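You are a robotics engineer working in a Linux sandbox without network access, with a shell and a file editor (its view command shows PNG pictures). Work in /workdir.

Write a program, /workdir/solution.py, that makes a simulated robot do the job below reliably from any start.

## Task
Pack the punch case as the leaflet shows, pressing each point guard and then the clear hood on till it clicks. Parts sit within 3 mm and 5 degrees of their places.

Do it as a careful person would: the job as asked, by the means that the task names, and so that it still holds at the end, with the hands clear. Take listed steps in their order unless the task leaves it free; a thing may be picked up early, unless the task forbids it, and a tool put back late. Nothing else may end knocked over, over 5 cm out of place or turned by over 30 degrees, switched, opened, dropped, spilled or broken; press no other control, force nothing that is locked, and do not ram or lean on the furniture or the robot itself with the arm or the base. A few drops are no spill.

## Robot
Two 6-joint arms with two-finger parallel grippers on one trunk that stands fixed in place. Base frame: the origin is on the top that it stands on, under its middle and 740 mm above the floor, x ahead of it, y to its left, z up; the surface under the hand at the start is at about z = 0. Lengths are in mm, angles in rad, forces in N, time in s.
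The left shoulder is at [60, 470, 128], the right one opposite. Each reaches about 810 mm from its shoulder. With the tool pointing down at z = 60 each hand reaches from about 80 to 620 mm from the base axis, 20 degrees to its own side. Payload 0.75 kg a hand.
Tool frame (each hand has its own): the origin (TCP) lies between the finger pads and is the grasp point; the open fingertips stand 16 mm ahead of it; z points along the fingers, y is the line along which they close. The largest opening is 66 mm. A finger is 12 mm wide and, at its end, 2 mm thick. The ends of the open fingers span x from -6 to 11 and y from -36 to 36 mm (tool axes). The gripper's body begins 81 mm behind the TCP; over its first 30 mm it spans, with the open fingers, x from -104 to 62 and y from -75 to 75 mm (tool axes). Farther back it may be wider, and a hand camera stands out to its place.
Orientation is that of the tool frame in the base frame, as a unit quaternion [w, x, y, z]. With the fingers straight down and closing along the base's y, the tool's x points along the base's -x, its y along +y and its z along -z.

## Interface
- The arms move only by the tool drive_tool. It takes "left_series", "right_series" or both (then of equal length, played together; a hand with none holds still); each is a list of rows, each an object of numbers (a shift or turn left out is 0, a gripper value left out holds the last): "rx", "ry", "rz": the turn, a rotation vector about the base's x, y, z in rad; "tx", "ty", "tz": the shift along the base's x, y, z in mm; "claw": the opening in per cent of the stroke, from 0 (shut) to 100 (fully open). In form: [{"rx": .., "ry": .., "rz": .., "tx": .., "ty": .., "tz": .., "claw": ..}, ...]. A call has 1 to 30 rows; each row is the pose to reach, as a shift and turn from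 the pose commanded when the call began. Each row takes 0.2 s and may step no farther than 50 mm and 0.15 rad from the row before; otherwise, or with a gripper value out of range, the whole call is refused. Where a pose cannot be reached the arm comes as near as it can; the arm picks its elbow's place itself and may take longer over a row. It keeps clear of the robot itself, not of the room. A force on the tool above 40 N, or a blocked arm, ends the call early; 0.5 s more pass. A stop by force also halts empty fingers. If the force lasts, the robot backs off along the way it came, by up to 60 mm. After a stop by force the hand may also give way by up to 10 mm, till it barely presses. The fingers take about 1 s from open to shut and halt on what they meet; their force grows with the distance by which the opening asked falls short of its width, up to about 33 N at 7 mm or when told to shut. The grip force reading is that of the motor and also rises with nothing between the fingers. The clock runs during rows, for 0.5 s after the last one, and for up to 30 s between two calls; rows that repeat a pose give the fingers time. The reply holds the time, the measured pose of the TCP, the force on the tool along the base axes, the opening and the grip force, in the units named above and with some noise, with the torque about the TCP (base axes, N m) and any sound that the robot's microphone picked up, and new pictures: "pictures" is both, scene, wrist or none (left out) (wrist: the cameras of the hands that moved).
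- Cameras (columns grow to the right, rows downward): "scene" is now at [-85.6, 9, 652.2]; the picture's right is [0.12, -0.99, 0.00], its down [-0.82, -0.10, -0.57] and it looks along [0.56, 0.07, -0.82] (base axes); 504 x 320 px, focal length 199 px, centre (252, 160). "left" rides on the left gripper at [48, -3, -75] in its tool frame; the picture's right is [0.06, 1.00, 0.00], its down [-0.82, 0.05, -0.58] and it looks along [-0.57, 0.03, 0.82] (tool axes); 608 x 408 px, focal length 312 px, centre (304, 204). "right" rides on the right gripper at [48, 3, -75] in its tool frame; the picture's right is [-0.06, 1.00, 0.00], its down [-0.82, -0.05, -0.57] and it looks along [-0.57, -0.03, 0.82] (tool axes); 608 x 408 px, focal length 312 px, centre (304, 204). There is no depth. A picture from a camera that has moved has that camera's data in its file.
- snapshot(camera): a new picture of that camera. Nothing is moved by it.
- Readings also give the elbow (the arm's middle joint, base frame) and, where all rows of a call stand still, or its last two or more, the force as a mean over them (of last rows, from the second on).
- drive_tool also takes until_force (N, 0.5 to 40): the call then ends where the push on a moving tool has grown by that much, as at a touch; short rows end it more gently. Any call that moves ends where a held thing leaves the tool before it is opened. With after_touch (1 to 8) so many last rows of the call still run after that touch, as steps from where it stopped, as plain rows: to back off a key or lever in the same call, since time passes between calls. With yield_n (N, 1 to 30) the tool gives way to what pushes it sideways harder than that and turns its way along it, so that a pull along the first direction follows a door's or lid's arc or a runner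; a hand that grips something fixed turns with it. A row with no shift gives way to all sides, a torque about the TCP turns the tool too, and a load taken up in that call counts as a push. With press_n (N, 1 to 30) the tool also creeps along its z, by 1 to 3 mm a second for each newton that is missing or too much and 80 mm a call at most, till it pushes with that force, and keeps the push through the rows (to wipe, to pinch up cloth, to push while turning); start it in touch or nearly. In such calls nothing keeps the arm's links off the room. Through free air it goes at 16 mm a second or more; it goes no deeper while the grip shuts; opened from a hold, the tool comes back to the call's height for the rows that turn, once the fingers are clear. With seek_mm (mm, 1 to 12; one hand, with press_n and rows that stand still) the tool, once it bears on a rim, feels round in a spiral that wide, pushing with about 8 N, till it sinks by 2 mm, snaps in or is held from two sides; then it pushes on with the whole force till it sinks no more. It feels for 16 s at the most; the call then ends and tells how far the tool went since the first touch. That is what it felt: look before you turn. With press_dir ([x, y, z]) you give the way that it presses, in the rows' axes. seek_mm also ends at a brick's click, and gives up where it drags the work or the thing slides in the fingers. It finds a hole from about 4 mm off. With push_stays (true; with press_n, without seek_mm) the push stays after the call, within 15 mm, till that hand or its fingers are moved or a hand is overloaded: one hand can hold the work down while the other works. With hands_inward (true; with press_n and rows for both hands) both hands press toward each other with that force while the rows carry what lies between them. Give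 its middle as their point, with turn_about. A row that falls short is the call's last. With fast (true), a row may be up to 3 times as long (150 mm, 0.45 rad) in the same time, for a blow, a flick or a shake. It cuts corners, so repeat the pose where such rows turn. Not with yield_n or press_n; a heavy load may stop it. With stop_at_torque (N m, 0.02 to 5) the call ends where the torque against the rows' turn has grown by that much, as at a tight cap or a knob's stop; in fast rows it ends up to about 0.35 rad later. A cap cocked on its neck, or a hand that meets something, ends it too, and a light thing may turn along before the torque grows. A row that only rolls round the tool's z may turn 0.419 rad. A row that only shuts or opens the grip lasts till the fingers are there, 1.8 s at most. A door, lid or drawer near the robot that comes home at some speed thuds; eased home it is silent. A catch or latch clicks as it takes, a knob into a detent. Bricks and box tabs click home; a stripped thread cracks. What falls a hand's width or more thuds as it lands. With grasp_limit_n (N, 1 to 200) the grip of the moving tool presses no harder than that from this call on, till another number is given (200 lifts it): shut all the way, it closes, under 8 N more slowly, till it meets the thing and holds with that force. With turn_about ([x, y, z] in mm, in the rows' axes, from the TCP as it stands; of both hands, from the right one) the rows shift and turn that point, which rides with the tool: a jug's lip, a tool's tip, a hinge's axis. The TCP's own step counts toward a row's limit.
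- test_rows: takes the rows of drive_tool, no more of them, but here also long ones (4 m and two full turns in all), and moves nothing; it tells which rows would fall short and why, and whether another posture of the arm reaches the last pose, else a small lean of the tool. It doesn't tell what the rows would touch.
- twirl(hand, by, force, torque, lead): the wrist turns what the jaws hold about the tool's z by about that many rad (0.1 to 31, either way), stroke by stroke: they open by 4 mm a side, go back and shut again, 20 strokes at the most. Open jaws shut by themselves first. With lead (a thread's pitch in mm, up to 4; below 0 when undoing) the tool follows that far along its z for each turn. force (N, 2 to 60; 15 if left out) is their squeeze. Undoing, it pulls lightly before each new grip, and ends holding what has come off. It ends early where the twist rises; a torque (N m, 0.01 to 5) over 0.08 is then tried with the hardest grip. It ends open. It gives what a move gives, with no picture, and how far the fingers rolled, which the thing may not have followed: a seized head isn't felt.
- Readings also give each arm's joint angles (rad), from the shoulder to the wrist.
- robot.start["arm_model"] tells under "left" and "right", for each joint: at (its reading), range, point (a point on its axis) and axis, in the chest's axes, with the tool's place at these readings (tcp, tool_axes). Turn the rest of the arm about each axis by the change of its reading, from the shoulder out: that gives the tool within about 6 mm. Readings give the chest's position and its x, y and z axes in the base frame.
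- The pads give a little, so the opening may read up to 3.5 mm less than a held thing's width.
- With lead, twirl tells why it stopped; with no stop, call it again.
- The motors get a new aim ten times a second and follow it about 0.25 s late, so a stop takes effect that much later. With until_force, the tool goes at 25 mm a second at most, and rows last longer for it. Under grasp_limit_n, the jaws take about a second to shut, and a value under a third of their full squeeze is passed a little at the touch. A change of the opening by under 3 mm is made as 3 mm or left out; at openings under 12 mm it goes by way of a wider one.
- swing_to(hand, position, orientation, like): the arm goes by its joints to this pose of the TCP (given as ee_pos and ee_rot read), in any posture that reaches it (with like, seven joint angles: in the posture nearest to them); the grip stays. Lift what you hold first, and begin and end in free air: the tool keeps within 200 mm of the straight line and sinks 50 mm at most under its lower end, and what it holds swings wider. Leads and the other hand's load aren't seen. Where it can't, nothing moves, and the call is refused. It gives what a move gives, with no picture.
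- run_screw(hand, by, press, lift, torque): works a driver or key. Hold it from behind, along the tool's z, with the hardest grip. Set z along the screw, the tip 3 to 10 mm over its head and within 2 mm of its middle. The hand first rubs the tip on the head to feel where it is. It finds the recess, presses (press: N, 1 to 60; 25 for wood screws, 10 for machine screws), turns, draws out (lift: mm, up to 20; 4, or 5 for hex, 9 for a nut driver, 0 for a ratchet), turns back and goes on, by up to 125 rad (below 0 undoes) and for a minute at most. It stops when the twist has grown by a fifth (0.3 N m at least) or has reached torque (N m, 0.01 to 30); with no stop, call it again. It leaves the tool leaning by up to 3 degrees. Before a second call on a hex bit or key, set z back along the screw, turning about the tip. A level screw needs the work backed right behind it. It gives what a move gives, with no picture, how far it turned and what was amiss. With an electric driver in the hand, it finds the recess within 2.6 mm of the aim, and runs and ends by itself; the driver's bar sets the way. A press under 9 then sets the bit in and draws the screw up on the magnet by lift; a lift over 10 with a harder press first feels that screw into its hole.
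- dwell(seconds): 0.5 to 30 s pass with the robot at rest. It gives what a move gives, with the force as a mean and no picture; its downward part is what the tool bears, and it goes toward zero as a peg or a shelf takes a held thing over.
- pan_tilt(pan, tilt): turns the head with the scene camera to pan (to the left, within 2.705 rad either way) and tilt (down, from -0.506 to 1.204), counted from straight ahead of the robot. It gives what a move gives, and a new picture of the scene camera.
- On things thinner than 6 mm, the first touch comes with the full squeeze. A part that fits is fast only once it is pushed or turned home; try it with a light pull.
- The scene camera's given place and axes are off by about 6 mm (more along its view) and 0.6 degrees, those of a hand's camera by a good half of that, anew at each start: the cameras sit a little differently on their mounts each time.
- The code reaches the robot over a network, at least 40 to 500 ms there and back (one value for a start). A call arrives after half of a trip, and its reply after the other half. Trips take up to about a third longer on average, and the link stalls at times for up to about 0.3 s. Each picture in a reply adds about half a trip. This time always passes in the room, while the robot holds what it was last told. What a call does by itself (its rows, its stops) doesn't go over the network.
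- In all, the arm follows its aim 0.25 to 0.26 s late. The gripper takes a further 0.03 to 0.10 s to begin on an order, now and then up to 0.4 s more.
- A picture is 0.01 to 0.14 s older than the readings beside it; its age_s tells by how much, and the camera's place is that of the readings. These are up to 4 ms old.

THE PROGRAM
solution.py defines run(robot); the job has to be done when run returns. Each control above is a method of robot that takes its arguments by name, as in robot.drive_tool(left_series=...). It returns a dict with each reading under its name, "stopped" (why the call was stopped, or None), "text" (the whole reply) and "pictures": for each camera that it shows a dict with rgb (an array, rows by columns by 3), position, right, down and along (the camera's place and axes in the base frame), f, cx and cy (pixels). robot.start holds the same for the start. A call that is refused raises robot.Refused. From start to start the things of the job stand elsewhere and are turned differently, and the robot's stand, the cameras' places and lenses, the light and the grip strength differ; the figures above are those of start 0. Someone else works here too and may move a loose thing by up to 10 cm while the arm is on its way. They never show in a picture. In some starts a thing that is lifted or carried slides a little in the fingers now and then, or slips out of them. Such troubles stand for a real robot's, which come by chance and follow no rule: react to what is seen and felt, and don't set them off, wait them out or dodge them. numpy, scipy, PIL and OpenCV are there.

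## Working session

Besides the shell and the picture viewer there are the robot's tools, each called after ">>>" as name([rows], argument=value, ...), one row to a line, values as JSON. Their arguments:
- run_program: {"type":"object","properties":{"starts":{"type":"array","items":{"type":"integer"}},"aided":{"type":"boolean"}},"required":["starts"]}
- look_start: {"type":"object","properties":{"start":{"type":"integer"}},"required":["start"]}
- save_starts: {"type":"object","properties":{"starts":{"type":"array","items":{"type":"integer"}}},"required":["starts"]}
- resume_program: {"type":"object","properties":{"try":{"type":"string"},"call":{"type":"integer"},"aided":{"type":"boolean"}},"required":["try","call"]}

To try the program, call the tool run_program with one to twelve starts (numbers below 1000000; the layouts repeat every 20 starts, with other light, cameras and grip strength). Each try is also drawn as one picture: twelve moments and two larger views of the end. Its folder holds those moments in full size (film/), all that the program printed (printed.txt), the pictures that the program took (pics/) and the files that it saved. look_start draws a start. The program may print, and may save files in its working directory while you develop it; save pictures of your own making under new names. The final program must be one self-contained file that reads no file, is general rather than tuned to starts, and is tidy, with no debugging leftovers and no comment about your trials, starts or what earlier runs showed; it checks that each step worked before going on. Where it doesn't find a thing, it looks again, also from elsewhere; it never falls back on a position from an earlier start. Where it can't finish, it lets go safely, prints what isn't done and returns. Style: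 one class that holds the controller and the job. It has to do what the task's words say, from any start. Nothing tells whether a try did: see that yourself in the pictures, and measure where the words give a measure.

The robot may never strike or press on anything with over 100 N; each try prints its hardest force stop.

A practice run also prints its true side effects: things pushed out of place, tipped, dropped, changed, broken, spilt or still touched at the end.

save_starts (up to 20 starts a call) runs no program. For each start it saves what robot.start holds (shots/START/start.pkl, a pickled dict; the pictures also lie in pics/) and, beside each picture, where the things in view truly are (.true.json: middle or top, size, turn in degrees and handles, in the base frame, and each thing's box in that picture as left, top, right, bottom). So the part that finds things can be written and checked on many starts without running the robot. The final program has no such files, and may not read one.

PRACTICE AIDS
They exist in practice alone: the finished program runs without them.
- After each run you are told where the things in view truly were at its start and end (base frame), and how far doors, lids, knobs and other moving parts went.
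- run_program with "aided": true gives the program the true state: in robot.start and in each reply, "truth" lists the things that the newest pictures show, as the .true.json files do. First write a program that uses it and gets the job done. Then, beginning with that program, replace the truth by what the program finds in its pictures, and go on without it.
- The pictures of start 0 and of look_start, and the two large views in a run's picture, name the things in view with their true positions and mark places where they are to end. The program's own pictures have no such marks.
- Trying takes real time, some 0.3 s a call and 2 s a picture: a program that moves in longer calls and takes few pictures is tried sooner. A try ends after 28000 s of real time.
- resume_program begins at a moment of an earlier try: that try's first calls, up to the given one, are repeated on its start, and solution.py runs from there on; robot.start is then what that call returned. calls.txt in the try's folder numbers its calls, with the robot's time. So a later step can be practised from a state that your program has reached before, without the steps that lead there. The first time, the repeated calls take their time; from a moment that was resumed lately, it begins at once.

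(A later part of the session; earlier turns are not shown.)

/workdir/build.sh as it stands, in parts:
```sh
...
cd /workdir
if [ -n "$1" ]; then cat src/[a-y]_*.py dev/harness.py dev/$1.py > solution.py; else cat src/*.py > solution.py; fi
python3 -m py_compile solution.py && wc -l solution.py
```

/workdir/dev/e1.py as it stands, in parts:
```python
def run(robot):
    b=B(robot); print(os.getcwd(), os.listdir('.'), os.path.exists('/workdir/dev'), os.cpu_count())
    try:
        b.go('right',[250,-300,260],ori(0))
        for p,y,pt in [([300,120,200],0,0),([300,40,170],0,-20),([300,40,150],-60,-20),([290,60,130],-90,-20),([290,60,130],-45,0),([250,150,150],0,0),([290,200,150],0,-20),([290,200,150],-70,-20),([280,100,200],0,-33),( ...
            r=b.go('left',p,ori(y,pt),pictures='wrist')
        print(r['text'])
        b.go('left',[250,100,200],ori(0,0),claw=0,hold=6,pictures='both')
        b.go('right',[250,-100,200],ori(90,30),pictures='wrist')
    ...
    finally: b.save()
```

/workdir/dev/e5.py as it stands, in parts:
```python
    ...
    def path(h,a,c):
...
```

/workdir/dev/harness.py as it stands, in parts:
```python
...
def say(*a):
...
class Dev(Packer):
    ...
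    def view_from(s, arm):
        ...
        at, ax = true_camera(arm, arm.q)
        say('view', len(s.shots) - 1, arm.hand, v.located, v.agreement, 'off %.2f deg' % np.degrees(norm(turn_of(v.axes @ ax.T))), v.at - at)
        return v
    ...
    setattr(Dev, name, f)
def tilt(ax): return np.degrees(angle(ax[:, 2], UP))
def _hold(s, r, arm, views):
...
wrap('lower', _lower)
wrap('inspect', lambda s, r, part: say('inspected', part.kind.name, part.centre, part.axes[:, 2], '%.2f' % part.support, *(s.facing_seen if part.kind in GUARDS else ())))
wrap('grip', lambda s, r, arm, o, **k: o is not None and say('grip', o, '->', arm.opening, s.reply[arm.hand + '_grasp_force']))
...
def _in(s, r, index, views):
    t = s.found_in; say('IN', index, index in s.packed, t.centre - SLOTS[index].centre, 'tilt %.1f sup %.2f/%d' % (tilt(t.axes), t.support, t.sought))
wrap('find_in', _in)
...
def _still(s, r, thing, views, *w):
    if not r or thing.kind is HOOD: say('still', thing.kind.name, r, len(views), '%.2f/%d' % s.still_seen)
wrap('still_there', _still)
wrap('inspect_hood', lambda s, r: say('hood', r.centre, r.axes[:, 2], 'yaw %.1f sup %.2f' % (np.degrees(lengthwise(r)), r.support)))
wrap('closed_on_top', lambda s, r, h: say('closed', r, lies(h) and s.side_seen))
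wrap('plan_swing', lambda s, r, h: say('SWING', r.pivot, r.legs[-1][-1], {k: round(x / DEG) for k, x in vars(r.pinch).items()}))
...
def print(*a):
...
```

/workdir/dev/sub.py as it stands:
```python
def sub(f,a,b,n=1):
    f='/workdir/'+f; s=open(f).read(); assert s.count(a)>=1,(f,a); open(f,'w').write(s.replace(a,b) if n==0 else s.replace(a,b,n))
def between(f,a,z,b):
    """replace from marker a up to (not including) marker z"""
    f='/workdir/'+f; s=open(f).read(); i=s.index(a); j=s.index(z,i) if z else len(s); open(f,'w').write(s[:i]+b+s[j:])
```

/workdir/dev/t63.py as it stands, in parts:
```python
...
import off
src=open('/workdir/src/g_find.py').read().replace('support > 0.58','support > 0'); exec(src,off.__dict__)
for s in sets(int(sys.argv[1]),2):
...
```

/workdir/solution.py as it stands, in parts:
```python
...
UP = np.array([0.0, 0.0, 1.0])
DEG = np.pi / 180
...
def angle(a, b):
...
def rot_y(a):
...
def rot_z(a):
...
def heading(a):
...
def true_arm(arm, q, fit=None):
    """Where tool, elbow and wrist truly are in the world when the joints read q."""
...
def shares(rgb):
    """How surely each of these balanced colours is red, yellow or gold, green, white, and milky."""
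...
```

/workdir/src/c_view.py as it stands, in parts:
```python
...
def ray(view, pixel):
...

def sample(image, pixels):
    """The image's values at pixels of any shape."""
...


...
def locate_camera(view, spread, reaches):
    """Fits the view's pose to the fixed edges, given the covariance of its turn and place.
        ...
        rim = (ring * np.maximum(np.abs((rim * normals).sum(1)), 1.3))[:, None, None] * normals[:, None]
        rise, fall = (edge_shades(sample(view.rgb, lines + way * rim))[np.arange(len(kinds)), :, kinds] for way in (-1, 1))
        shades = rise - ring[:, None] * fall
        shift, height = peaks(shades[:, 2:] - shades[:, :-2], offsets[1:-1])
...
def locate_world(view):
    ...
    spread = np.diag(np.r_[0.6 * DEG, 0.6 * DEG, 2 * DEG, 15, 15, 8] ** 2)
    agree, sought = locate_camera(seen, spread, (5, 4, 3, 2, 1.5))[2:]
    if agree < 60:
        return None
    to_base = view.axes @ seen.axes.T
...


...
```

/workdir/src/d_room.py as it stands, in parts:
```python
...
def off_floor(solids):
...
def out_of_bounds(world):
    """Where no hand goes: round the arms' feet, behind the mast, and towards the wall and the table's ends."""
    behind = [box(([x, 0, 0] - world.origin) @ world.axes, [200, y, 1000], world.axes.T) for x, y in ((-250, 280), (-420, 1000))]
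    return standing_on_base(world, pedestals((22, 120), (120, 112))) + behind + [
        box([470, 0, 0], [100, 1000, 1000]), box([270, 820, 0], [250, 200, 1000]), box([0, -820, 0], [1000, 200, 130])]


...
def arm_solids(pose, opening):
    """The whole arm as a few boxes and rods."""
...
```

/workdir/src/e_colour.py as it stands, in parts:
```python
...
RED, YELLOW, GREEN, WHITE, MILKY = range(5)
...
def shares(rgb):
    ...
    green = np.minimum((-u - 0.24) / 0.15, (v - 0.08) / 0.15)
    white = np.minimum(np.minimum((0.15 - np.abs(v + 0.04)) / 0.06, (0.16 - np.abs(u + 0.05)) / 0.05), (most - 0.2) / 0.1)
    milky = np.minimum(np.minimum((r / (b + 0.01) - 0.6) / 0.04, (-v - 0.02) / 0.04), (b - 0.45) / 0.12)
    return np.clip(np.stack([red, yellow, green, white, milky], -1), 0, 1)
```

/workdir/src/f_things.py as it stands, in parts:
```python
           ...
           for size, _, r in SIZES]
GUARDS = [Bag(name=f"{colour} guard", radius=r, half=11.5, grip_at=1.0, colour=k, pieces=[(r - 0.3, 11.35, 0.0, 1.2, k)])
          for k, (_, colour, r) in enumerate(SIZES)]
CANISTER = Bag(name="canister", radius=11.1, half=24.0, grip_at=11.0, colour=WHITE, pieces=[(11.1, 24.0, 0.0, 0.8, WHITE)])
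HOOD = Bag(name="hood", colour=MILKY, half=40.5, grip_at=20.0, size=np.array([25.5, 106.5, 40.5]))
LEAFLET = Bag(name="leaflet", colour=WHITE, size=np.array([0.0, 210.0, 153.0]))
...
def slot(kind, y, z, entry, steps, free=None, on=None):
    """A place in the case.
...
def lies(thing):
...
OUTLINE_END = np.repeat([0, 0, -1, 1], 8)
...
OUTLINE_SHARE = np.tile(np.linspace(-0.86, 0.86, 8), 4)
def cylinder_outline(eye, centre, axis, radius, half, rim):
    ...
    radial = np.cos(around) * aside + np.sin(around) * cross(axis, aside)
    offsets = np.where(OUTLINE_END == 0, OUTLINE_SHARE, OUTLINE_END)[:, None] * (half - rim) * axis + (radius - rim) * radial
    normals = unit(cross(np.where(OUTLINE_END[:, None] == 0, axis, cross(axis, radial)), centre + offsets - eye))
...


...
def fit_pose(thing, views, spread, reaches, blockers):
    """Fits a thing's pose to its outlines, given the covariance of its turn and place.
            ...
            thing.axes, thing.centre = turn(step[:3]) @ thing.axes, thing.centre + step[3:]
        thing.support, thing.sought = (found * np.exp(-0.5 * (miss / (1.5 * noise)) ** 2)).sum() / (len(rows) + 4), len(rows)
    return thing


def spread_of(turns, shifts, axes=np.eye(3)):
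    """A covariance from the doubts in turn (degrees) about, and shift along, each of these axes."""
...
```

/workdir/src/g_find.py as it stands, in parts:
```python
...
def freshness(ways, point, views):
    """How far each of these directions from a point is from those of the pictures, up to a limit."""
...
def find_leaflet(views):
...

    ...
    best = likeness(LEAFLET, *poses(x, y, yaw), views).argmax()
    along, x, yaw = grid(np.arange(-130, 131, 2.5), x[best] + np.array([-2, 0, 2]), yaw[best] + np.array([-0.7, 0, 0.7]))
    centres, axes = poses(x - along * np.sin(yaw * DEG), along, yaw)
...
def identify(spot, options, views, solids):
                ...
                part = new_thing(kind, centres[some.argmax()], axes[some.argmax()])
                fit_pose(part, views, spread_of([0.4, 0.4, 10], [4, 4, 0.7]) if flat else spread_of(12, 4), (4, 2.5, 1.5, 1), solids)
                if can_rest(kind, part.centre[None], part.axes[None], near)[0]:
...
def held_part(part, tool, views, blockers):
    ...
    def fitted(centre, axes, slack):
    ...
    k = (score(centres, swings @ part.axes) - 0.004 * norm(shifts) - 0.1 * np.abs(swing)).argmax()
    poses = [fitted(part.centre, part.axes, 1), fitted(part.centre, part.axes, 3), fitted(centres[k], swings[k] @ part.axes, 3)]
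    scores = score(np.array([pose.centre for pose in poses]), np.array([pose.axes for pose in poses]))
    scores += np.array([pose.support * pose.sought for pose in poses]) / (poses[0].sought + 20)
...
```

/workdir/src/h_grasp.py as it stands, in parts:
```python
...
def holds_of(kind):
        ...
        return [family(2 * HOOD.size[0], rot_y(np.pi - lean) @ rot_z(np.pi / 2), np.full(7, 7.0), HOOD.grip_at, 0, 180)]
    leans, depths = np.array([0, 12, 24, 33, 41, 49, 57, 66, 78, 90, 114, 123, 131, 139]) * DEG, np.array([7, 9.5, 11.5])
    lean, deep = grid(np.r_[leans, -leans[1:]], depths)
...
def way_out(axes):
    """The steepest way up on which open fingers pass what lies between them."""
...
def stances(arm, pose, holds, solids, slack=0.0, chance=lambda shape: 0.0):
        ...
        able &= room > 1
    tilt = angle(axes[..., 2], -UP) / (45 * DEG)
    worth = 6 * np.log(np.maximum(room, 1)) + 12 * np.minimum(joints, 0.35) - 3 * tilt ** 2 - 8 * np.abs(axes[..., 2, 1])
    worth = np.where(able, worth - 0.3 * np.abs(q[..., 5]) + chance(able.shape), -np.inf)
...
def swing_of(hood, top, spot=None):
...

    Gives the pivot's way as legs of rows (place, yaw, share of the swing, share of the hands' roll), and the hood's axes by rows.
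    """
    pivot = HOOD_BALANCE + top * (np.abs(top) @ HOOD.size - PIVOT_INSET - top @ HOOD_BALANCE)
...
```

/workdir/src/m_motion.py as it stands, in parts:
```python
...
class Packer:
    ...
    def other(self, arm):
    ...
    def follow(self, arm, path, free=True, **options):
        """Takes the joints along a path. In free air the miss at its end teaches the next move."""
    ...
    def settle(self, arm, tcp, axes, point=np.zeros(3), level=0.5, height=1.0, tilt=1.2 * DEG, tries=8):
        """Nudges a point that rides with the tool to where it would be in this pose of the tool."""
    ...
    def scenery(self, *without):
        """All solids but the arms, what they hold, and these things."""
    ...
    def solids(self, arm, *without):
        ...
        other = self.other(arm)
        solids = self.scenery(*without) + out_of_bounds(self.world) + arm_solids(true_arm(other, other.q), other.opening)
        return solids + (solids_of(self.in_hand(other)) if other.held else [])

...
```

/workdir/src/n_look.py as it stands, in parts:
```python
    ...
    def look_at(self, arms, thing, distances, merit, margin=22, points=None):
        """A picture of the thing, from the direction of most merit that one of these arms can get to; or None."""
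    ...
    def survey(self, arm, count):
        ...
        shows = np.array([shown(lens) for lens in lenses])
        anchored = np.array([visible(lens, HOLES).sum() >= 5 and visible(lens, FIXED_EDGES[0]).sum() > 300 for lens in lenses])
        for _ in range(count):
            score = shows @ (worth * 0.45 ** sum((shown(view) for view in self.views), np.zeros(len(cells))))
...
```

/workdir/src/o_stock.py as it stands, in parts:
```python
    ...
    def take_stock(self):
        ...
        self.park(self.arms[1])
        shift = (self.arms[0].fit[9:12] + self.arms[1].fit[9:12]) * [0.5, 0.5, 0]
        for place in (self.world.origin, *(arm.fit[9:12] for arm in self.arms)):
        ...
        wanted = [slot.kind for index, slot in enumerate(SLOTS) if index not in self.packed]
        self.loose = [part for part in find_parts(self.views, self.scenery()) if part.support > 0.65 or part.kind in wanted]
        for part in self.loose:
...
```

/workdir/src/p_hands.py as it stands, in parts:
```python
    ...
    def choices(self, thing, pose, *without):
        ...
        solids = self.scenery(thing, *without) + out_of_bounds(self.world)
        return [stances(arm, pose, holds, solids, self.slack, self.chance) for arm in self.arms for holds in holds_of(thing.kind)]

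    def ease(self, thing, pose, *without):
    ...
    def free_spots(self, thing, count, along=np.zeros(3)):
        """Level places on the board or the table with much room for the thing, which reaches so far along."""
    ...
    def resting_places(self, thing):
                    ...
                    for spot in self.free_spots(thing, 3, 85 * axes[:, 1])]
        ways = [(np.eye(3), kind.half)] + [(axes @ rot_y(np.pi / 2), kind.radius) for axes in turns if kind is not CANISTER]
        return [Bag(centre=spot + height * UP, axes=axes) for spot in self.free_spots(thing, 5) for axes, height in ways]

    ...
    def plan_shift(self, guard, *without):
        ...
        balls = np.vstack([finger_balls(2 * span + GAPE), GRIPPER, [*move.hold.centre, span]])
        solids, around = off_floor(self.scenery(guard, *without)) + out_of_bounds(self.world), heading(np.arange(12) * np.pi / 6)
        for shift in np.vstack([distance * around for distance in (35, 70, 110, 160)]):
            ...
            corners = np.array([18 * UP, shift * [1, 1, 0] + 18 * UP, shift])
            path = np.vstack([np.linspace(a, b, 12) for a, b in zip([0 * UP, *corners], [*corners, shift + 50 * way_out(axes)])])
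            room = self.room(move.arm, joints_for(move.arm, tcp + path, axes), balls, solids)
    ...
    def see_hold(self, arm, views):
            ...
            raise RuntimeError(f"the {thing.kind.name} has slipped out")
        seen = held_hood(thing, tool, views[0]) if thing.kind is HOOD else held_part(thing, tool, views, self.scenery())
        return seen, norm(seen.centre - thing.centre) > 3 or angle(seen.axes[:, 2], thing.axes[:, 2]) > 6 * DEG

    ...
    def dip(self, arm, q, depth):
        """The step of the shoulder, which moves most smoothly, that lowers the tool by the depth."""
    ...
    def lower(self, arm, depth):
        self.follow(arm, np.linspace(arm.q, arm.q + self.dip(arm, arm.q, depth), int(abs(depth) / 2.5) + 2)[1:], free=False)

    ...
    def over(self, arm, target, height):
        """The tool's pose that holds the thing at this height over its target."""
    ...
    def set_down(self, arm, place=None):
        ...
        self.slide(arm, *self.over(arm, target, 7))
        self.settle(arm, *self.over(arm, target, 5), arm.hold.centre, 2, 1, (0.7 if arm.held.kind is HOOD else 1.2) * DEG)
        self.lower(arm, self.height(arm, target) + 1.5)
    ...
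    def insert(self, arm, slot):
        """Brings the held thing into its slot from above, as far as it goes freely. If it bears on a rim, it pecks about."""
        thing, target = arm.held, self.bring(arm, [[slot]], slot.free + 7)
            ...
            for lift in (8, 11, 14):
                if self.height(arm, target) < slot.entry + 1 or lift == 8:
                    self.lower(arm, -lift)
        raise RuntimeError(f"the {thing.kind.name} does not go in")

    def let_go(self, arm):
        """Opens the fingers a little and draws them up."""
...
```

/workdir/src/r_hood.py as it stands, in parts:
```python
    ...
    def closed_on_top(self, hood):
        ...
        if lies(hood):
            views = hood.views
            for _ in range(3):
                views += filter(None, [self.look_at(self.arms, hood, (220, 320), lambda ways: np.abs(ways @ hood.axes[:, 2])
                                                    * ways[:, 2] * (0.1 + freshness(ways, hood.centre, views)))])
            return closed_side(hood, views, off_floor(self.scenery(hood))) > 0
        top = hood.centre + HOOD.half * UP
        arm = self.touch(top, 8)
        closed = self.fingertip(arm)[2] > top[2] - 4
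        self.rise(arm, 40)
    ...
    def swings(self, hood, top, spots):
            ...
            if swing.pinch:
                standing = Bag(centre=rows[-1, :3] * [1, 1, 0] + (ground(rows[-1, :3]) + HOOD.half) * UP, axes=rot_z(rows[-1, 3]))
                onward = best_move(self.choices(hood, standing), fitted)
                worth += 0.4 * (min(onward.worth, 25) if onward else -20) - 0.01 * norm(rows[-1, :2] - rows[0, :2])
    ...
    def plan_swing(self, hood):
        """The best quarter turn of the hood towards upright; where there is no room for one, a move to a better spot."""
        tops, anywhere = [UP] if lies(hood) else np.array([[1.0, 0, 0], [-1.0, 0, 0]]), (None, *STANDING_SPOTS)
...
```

```bash
cd /workdir; cat > /tmp/e2.py <<'E'
import sys; sys.path.insert(0,'/workdir/dev')
from sub import *
sub('src/p_hands.py',"""                if self.height(arm, target) < slot.entry + 1 or lift == 8:
                    self.lower(arm, -lift)
""","""                self.lower(arm, -lift)
                if self.height(arm, target) > slot.entry + 1:
                    break
""")
sub('src/c_view.py',"[np.arange(len(kinds)), :, kinds] for way in (-1, 1))","[np.arange(len(kinds)), :, kinds]\n                      for way in (-1, 1))")
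sub('src/d_room.py',"world.axes.T) for x, y in ((-250","world.axes.T)\n              for x, y in ((-250")
sub('src/e_colour.py',"    white = np.minimum(np.minimum((0.15 - np.abs(v + 0.04)) / 0.06, (0.16 - np.abs(u + 0.05)) / 0.05), (most - 0.2) / 0.1)\n    milky = np.minimum(np.minimum((r / (b + 0.01) - 0.6) / 0.04, (-v - 0.02) / 0.04), (b - 0.45) / 0.12)",
 "    white = np.min([(0.15 - np.abs(v + 0.04)) / 0.06, (0.16 - np.abs(u + 0.05)) / 0.05, (most - 0.2) / 0.1], 0)\n    milky = np.min([(r / (b + 0.01) - 0.6) / 0.04, (-v - 0.02) / 0.04, (b - 0.45) / 0.12], 0)")
sub('src/f_things.py',"colour=k, pieces=[(r - 0.3, 11.35, 0.0, 1.2, k)])\n","colour=k,\n              pieces=[(r - 0.3, 11.35, 0.0, 1.2, k)])\n")
sub('src/f_things.py',"colour=WHITE, pieces=[(11.1","colour=WHITE,\n               pieces=[(11.1")
sub('src/f_things.py',"    offsets = np.where(OUTLINE_END == 0, OUTLINE_SHARE, OUTLINE_END)[:, None] * (half - rim) * axis + (radius - rim) * radial",
 "    stretch = np.where(OUTLINE_END == 0, OUTLINE_SHARE, OUTLINE_END)[:, None]\n    offsets = stretch * (half - rim) * axis + (radius - rim) * radial")
sub('src/f_things.py',"        thing.support, thing.sought = (found * np.exp(-0.5 * (miss / (1.5 * noise)) ** 2)).sum() / (len(rows) + 4), len(rows)",
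 "        thing.support = (found * np.exp(-0.5 * (miss / (1.5 * noise)) ** 2)).sum() / (len(rows) + 4)\n        thing.sought = len(rows)")
sub('src/g_find.py',"x[best] + np.array([-2, 0, 2]), yaw[best] + np.array([-0.7, 0, 0.7]))","x[best] + np.r_[-2, 0, 2], yaw[best] + np.r_[-0.7, 0, 0.7])")
sub('src/g_find.py',"                fit_pose(part, views, spread_of([0.4, 0.4, 10], [4, 4, 0.7]) if flat else spread_of(12, 4), (4, 2.5, 1.5, 1), solids)",
 "                spread = spread_of([0.4, 0.4, 10], [4, 4, 0.7]) if flat else spread_of(12, 4)\n                fit_pose(part, views, spread, (4, 2.5, 1.5, 1), solids)")
sub('src/g_find.py',"fitted(part.centre, part.axes, 3), fitted(centres","fitted(part.centre, part.axes, 3),\n             fitted(centres")
sub('src/h_grasp.py',"    leans, depths = np.array([0, 12, 24, 33, 41, 49, 57, 66, 78, 90, 114, 123, 131, 139]) * DEG, np.array([7, 9.5, 11.5])",
 "    leans = np.array([0, 12, 24, 33, 41, 49, 57, 66, 78, 90, 114, 123, 131, 139]) * DEG\n    depths = np.array([7, 9.5, 11.5])")
sub('src/h_grasp.py',"""    tilt = angle(axes[..., 2], -UP) / (45 * DEG)
    worth = 6 * np.log(np.maximum(room, 1)) + 12 * np.minimum(joints, 0.35) - 3 * tilt ** 2 - 8 * np.abs(axes[..., 2, 1])""",
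"""    tilt, slant = angle(axes[..., 2], -UP) / (45 * DEG), np.abs(axes[..., 2, 1])
    worth = 6 * np.log(np.maximum(room, 1)) + 12 * np.minimum(joints, 0.35) - 3 * tilt ** 2 - 8 * slant""")
sub('src/h_grasp.py',"share of the hands' roll), and the hood's axes by rows.","share of the hands' roll),\n    and the hood's axes by rows.")
sub('src/m_motion.py',"        solids = self.scenery(*without) + out_of_bounds(self.world) + arm_solids(true_arm(other, other.q), other.opening)",
 "        solids = self.scenery(*without) + out_of_bounds(self.world)\n        solids += arm_solids(true_arm(other, other.q), other.opening)")
sub('src/n_look.py',".sum() > 300 for lens in lenses])",".sum() > 300\n                             for lens in lenses])")
sub('src/o_stock.py',"self.scenery()) if part.support > 0.65 or","self.scenery())\n                      if part.support > 0.65 or")
sub('src/p_hands.py',"self.chance) for arm in self.arms for holds","self.chance)\n                for arm in self.arms for holds")
sub('src/p_hands.py',"""        ways = [(np.eye(3), kind.half)] + [(axes @ rot_y(np.pi / 2), kind.radius) for axes in turns if kind is not CANISTER]
        return [Bag(centre=spot + height * UP, axes=axes) for spot in self.free_spots(thing, 5) for axes, height in ways]""",
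"""        lying = [(axes @ rot_y(np.pi / 2), kind.radius) for axes in turns if kind is not CANISTER]
        return [Bag(centre=spot + height * UP, axes=axes) for spot in self.free_spots(thing, 5)
                for axes, height in [(np.eye(3), kind.half), *lying]]""")
sub('src/p_hands.py',"        solids, around = off_floor(self.scenery(guard, *without)) + out_of_bounds(self.world), heading(np.arange(12) * np.pi / 6)",
 "        solids = off_floor(self.scenery(guard, *without)) + out_of_bounds(self.world)\n        around = heading(np.arange(12) * np.pi / 6)")
sub('src/p_hands.py',"            path = np.vstack([np.linspace(a, b, 12) for a, b in zip([0 * UP, *corners], [*corners, shift + 50 * way_out(axes)])])",
 "            stops = [0 * UP, *corners, shift + 50 * way_out(axes)]\n            path = np.vstack([np.linspace(a, b, 12) for a, b in zip(stops, stops[1:])])")
sub('src/p_hands.py',"        self.follow(arm, np.linspace(arm.q, arm.q + self.dip(arm, arm.q, depth), int(abs(depth) / 2.5) + 2)[1:], free=False)",
 "        path = np.linspace(arm.q, arm.q + self.dip(arm, arm.q, depth), int(abs(depth) / 2.5) + 2)\n        self.follow(arm, path[1:], free=False)")
sub('src/p_hands.py',"        self.settle(arm, *self.over(arm, target, 5), arm.hold.centre, 2, 1, (0.7 if arm.held.kind is HOOD else 1.2) * DEG)",
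 "        tilt = (0.7 if arm.held.kind is HOOD else 1.2) * DEG\n        self.settle(arm, *self.over(arm, target, 5), arm.hold.centre, 2, 1, tilt)")
sub('src/p_hands.py','"""Brings the held thing into its slot from above, as far as it goes freely. If it bears on a rim, it pecks about."""','"""Lowers the held thing into its slot as far as it goes freely. If it bears on a rim, it pecks about."""')
sub('src/r_hood.py',"""            views = hood.views
            for _ in range(3):
                views += filter(None, [self.look_at(self.arms, hood, (220, 320), lambda ways: np.abs(ways @ hood.axes[:, 2])
                                                    * ways[:, 2] * (0.1 + freshness(ways, hood.centre, views)))])
""","""            views = hood.views

            def merit(ways):
                return np.abs(ways @ hood.axes[:, 2]) * ways[:, 2] * (0.1 + freshness(ways, hood.centre, views))

            for _ in range(3):
                views += filter(None, [self.look_at(self.arms, hood, (220, 320), merit)])
""")
sub('src/r_hood.py',"+ HOOD.half) * UP, axes=rot_z(rows[-1, 3]))","+ HOOD.half) * UP,\n                               axes=rot_z(rows[-1, 3]))")
sub('src/r_hood.py','"""The best quarter turn of the hood towards upright; where there is no room for one, a move to a better spot."""','"""The best quarter turn of the hood towards upright; with no room for one, a move to a better spot."""')
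# harness without debug attributes
sub('dev/harness.py',"say('view', len(s.shots) - 1, arm.hand, v.located, v.agreement,","say('view', len(s.shots) - 1, arm.hand, SEEN['sight_of'][-1] is not None, SEEN['locate_camera'][-1][2:],")
sub('dev/harness.py',"*(s.facing_seen if part.kind in GUARDS else ())","*(SEEN['hollowness'][-1] if part.kind in GUARDS else ())")
sub('dev/harness.py',"t = s.found_in;","t = max(SEEN['fit_pose'][-3:], key=lambda t: t.support);")
sub('dev/harness.py',"'%.2f/%d' % s.still_seen)","'%.2f/%d' % (SEEN['fit_pose'][-1].support, SEEN['fit_pose'][-1].sought))")
sub('dev/harness.py',"lies(h) and s.side_seen","lies(h) and SEEN['closed_side'][-1]")
sub('dev/harness.py',"def tilt(ax):","""SEEN = {}
def spy(name):
    base = globals()[name]
    def f(*a, **k):
        r = base(*a, **k); SEEN[name] = SEEN.get(name, [])[-3:] + [r]; return r
    globals()[name] = f
for _n in ('sight_of', 'locate_camera', 'hollowness', 'fit_pose', 'closed_side'): spy(_n)
def tilt(ax):""")
E
python3 /tmp/e2.py; awk 'length>120 {print FILENAME":"FNR": "$0}' src/*.py; ./build.sh; cat > dev/unused.py <<'E'
import ast,re,collections
s=open('/workdir/solution.py').read();t=ast.parse(s)
names=collections.Counter()
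for n in ast.walk(t):
    if isinstance(n,ast.Name) and isinstance(n.ctx,ast.Load): names[n.id]+=1
    if isinstance(n,ast.Attribute) and isinstance(n.ctx,ast.Load): names[n.attr]+=1
    if isinstance(n,ast.Constant) and isinstance(n.value,str): names[n.value]+=1
for n in ast.walk(t):
    if isinstance(n,ast.FunctionDef):
        if not names[n.name] and n.name not in('run','__init__'): print('unused def',n.name)
        loads={m.id for m in ast.walk(n) if isinstance(m,ast.Name) and isinstance(m.ctx,ast.Load)}
        for m in ast.walk(n):
            if isinstance(m,ast.Name) and isinstance(m.ctx,ast.Store) and m.id not in loads and m.id!='_': print('unused local',n.name,m.id)
        for a in n.args.args:
            if a.arg not in loads and a.arg!='self': print('unused arg',n.name,a.arg)
    if isinstance(n,ast.Attribute) and isinstance(n.ctx,ast.Store) and not names[n.attr]: print('unused attr',n.attr)
    if isinstance(n,ast.Call) and getattr(n.func,'id','')=='Bag':
        for k in n.keywords:
            if k.arg and not names[k.arg]: print('unused field',k.arg)
for n in t.body:
    if isinstance(n,ast.Assign):
        for m in ast.walk(n):
            if isinstance(m,ast.Name) and isinstance(m.ctx,ast.Store) and not names[m.id]: print('unused global',m.id)
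import builtins
defined={m.id for m in ast.walk(t) if isinstance(m,ast.Name) and isinstance(m.ctx,ast.Store)}|{m.name for m in ast.walk(t) if isinstance(m,(ast.FunctionDef,ast.ClassDef,ast.ExceptHandler))}|{m.arg for m in ast.walk(t) if isinstance(m,ast.arg)}|set(dir(builtins))|{'np','cv2','Bag','Rotation'}
print('undefined',{m.id for m in ast.walk(t) if isinstance(m,ast.Name)}-defined)
E
python3 dev/unused.py; grep -n -i -E "trial|start [0-9]|debug|earlier|run 0|truth|open\(|pickle" solution.py
```

```text
2425 solution.py
unused def on_level
unused local locate_world sought
unused local take_stock place
unused local take_stock place
unused global _
unused global _
undefined set()
1791:        views, earlier, shown = [], part.views[:3], np.zeros(2)
1803:            seen = identify(spot, options, views + earlier, self.scenery(part))
1807:            part.views, sure = views + earlier[:1], True
```

```bash
cd /workdir; cat > /tmp/e3.py <<'E'
import sys; sys.path.insert(0,'/workdir/dev')
from sub import *
between('src/c_view.py',"def on_level","def sample","")
sub('src/c_view.py',"""    agree, sought = locate_camera(seen, spread, (5, 4, 3, 2, 1.5))[2:]
    if agree < 60:
""","""    if locate_camera(seen, spread, (5, 4, 3, 2, 1.5))[2] < 60:
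""")
sub('src/o_stock.py',"        shift = (self.arms[0].fit[9:12]","        # What both shoulders are off by is an error in the board's place, which the hands see better than the head.\n        shift = (self.arms[0].fit[9:12]")
sub('src/o_stock.py',"earlier","older",0)
E
python3 /tmp/e3.py; ./build.sh; python3 dev/unused.py; grep -n "ray(" solution.py; grep -l -E "on_level|ray\(" dev/*.py | head -30 | tr '\n' ' '
```

```text
2420 solution.py
unused def ray
unused local take_stock place
unused local take_stock place
unused global _
unused global _
undefined set()
15:UP = np.array([0.0, 0.0, 1.0])
26:    v = np.asarray(v, float)
31:    a, b = np.asarray(a), np.asarray(b)
39:    vector = np.asarray(vector, float)
54:    return (matrix @ np.asarray(vector, float)[..., None])[..., 0]
88:    return rot_z(yaw) @ np.diag([-1.0, 1.0, -1.0]) @ rot_y(-np.asarray(lean))
111:JOINT_LOW = np.array([-0.15, -1.7, 0.82, -2.9, 0.3, -2.95])
112:JOINT_HIGH = np.array([2.9, 1.15, 2.9, 2.9, 2.12, 2.95])
113:UPPER_ARM = np.array([59.55, 0.0, 300.0])
117:CALIBRATION_SPREAD = np.r_[np.array([1.2, 1, 1, 3, 2, 3]) * DEG, [0.5 * DEG] * 3, 12, 12, 3,
122:    return np.array([60.0, -470.0 * SIDE[hand], 128.0])
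166:    q = np.delete(np.array(reply[hand + "_joint angles"], float), 2)
170:    weight = 1 / np.array([0.08] * 3 + [0.0007] * 3)
209:FRICTION = np.array([2.3, 13.5, 7.0, 2.2, 3.2, 2.5]) * 1e-3
210:LEAST_STEP = np.array([4.5, 0.0, 0.0, 4.5, 4.5, 4.5]) * 1e-3
211:SCATTER = np.array([1.5, 0.7, 0.7, 1.5, 1.5, 2.0]) * 1e-3
212:STIFFNESS = np.array([146, 240, 240, 80, 120, 24]) * 1e3
214:GIVE = np.array([[0, 0, 0, 0], [0, 1.5, 13, 20], [0, 1.5, 5, 0],
267:    local = (np.asarray(points, float) - view.at) @ view.axes
272:    return (np.asarray(points, float) - view.at) @ view.axes[:, 2]
275:def ray(view, pixel):
276:    flat = (np.asarray(pixel, float) - view.centre) / view.f
282:    flat = np.asarray(pixels, np.float32).reshape(-1, 2)
308:    return Bag(rgb=rgb, clear=clear, blockers=[], screens=[], f=picture["f"], at=np.array(picture["position"], float),
309:               centre=np.array([picture["cx"], picture["cy"]]) - 0.5,
319:        corners = np.array([[(x, side * (opening / 2 + y), z) for x in (x0, x1) for y in (inner, outer)]
345:HOLES = np.array([[0.0, 87.0 - 29.0 * k, FOOT_TOP] for k in range(7)])
361:        corners = np.array([(x0, y0, z), (x1, y0, z), (x1, y1, z), (x0, y1, z)], float)
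370:    rows = np.array(rows)
413:    turns = np.array([(a, b, c) for a in steps for b in steps for c in steps[len(steps) // 2 % 2::2]])
485:        best = max(best, (match[i, j], np.array([x[i] - u[0], y[j] - v[0], 0]), yaw), key=lambda row: row[0])
526:    q, slopes, infos, pulls, places, axes = (np.array([getattr(sight, name) for sight in arm.sights])
541:    return Bag(centre=np.array(centre, float), half=np.array(half, float), axes=axes)
545:    start, end = np.array(start, float), np.array(end, float)
604:FINGER = np.array([[15, -1, 9, 0, 2], [8, -3, 10, 0.5, 5], [0, -6, 11, 1.3, 8], [-10, -10, 13, 2.5, 13],
608:GRIPPER = np.array([[x, y, -86, 17] for x in (-9, 9) for y in (-64, -38, -13, 13, 38, 64)]
683:BOARD_COLOUR = np.array([0.33, 0.44, 0.56])
685:TINTS = np.array([[1, -1, 0], [0.5, 0.5, -1], [-0.9, 1.8, -0.9], [0, 0, 0], [0, 0, 1]], np.float32)
727:HOOD = Bag(name="hood", colour=MILKY, half=40.5, grip_at=20.0, size=np.array([25.5, 106.5, 40.5]))
728:LEAFLET = Bag(name="leaflet", colour=WHITE, size=np.array([0.0, 210.0, 153.0]))
732:    return Bag(kind=kind, centre=np.array(centre, float), axes=axes, support=0.0, facing=False, views=[])
741:    return Bag(kind=kind, centre=np.array([0.0, y, z]), axes=np.eye(3), entry=entry, steps=steps,
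788:    along, around = grid(np.array([-1, 0, 1]) * kind.half, np.arange(8) * np.pi / 4)
841:    return np.moveaxis(np.array(rows), 1, 0)
983:                rings = np.array([middle + shifts + (kind.radius - inset) * ring for inset in (4.4, 2.3)])
1062:        votes = np.array([shares(balanced(view, project(view, points)))[..., MILKY] for view in views])
1063:        seen = np.array([in_sight(view, project(view, points)) for view in views])
1073:            centre, yaw = np.array([x[i + 42], y[j + 42], half[2]]), yaws[np.array(matches)[:, i, j].argmax()]
1172:    votes = np.array([shares(balanced(view, project(view, points)))[:, colour] for view in views])
1178:    seen = np.array([visible(view, points[some], blockers) for view in views])
1230:    scores = score(np.array([pose.centre for pose in poses]), np.array([pose.axes for pose in poses]))
1231:    scores += np.array([pose.support * pose.sought for pose in poses]) / (poses[0].sought + 20)
1232:    best = poses[(scores - np.array([0, 0.2, 0.35]) / len(views) ** 1.5).argmax()]
1250:FINGERTIP = np.array([PAD_MIDDLE, 0.0, 16.0])
1260:        lean = np.array([0, 12, 24, 36, -12, -24, -36]) * DEG
1262:    leans = np.array([0, 12, 24, 33, 41, 49, 57, 66, 78, 90, 114, 123, 131, 139]) * DEG
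1263:    depths = np.array([7, 9.5, 11.5])
1326:HOOD_BALANCE, RISE = np.array([0.0, 0.0, 8.0]), np.eye(6)[2]
1346:    corners = np.array([[*start, yaw, 0, -roll], [*start[:2], high, yaw, 1, -roll], [*end[:2], high, *end[3:]], end])
1372:PECKS = np.vstack([size * heading(np.array(ways) * DEG)[:, :2] for size, ways in
1374:PARKED = np.array([0.5, -0.83, 2.0, 0.0, 1.9, 0.0])
1467:        if not self.drive([(arm, np.array([arm.aim] * 3))], opening, **options):
1496:        weight, sag, held_off = 1 / np.array([level, level, height, tilt, tilt, tilt]), arm.sag, False
1553:        ends = np.array([arm.q, goal])
1676:        eyes = np.array([lens.at for lens in lenses])
1678:        shown = (np.array([in_sight(lens, project(lens, points)) for lens in lenses]) & ~hidden).mean(1)
1679:        anchors = np.array([min(in_sight(lens, project(lens, FIXED_EDGES[0][::4])).sum() / 30, 1) for lens in lenses])
1708:        axes, screens = np.array([lens.axes for lens in lenses]), solids_of(self.hood) if self.hood else []
1713:        shows = np.array([shown(lens) for lens in lenses])
1714:        anchored = np.array([visible(lens, HOLES).sum() >= 5 and visible(lens, FIXED_EDGES[0]).sum() > 300
1902:            corners = np.array([18 * UP, shift * [1, 1, 0] + 18 * UP, shift])
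1972:        squared = np.array([0, 1, 0] if abs(hold.axes[1, 2]) > 0.5 else [1, 0, 1])
2167:        rows, ends, best = np.vstack(swing.legs)[::4], np.array([swing.legs[0][0], swing.legs[-1][-1]]), (-np.inf, None)
2172:            least, needed = min(14, 100 * joint_room(np.array(q)).min() + 5), max(3, best[0] + cost)
2202:        tops, anywhere = [UP] if lies(hood) else np.array([[1.0, 0, 0], [-1.0, 0, 0]]), (None, *STANDING_SPOTS)
2217:            pushes = np.array([self.push(arm, q, corner, way) for q, way in zip(path, inward)])
2222:        return np.array([self.fingertip(arm, corner) for arm, corner in zip(self.arms, corners)])
2235:        self.both(pinch, np.array([row] * 6), (0, 0), np.linspace(6, 0, 6)[:, None])
2236:        pads = self.both(pinch, np.array([row] * 6), (0, SQUEEZE))
2247:        self.both(pinch, np.array([row] * 4), (SQUEEZE, 0))
2248:        self.both(pinch, np.array([row] * 6), (0, 0), np.linspace(1, 15, 6)[:, None])
dev/base0.py dev/carve.py dev/e2.py dev/e3.py dev/e4.py dev/e5.py dev/e6.py dev/e7.py dev/geo0.py dev/geo1.py dev/geo2.py dev/geo3.py dev/geo4.py dev/geo5.py dev/geo6.py dev/kin.py dev/kin0.py dev/ov.py dev/plot.py dev/t1.py dev/t10.py dev/t12.py dev/t13.py dev/t15.py dev/t16.py dev/t17.py dev/t2.py dev/t20.py dev/t22.py dev/t24.py 
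```

```bash
cd /workdir; python3 - <<'E'
import sys; sys.path.insert(0,'/workdir/dev')
from sub import *
between('src/c_view.py',"def ray(","def sample","")
E
./build.sh; python3 dev/unused.py; awk 'length>120' solution.py | wc -l; python3 -c "
import solution, numpy as np
print(solution.shares(np.float32([[.3,.4,.6],[.8,.8,.8]])).dtype, len(solution.SLOTS))"; rm -rf src_034; cp -r src src_034
```

```text
2415 solution.py
unused local take_stock place
unused local take_stock place
unused global _
unused global _
undefined set()
0
float32 14
```

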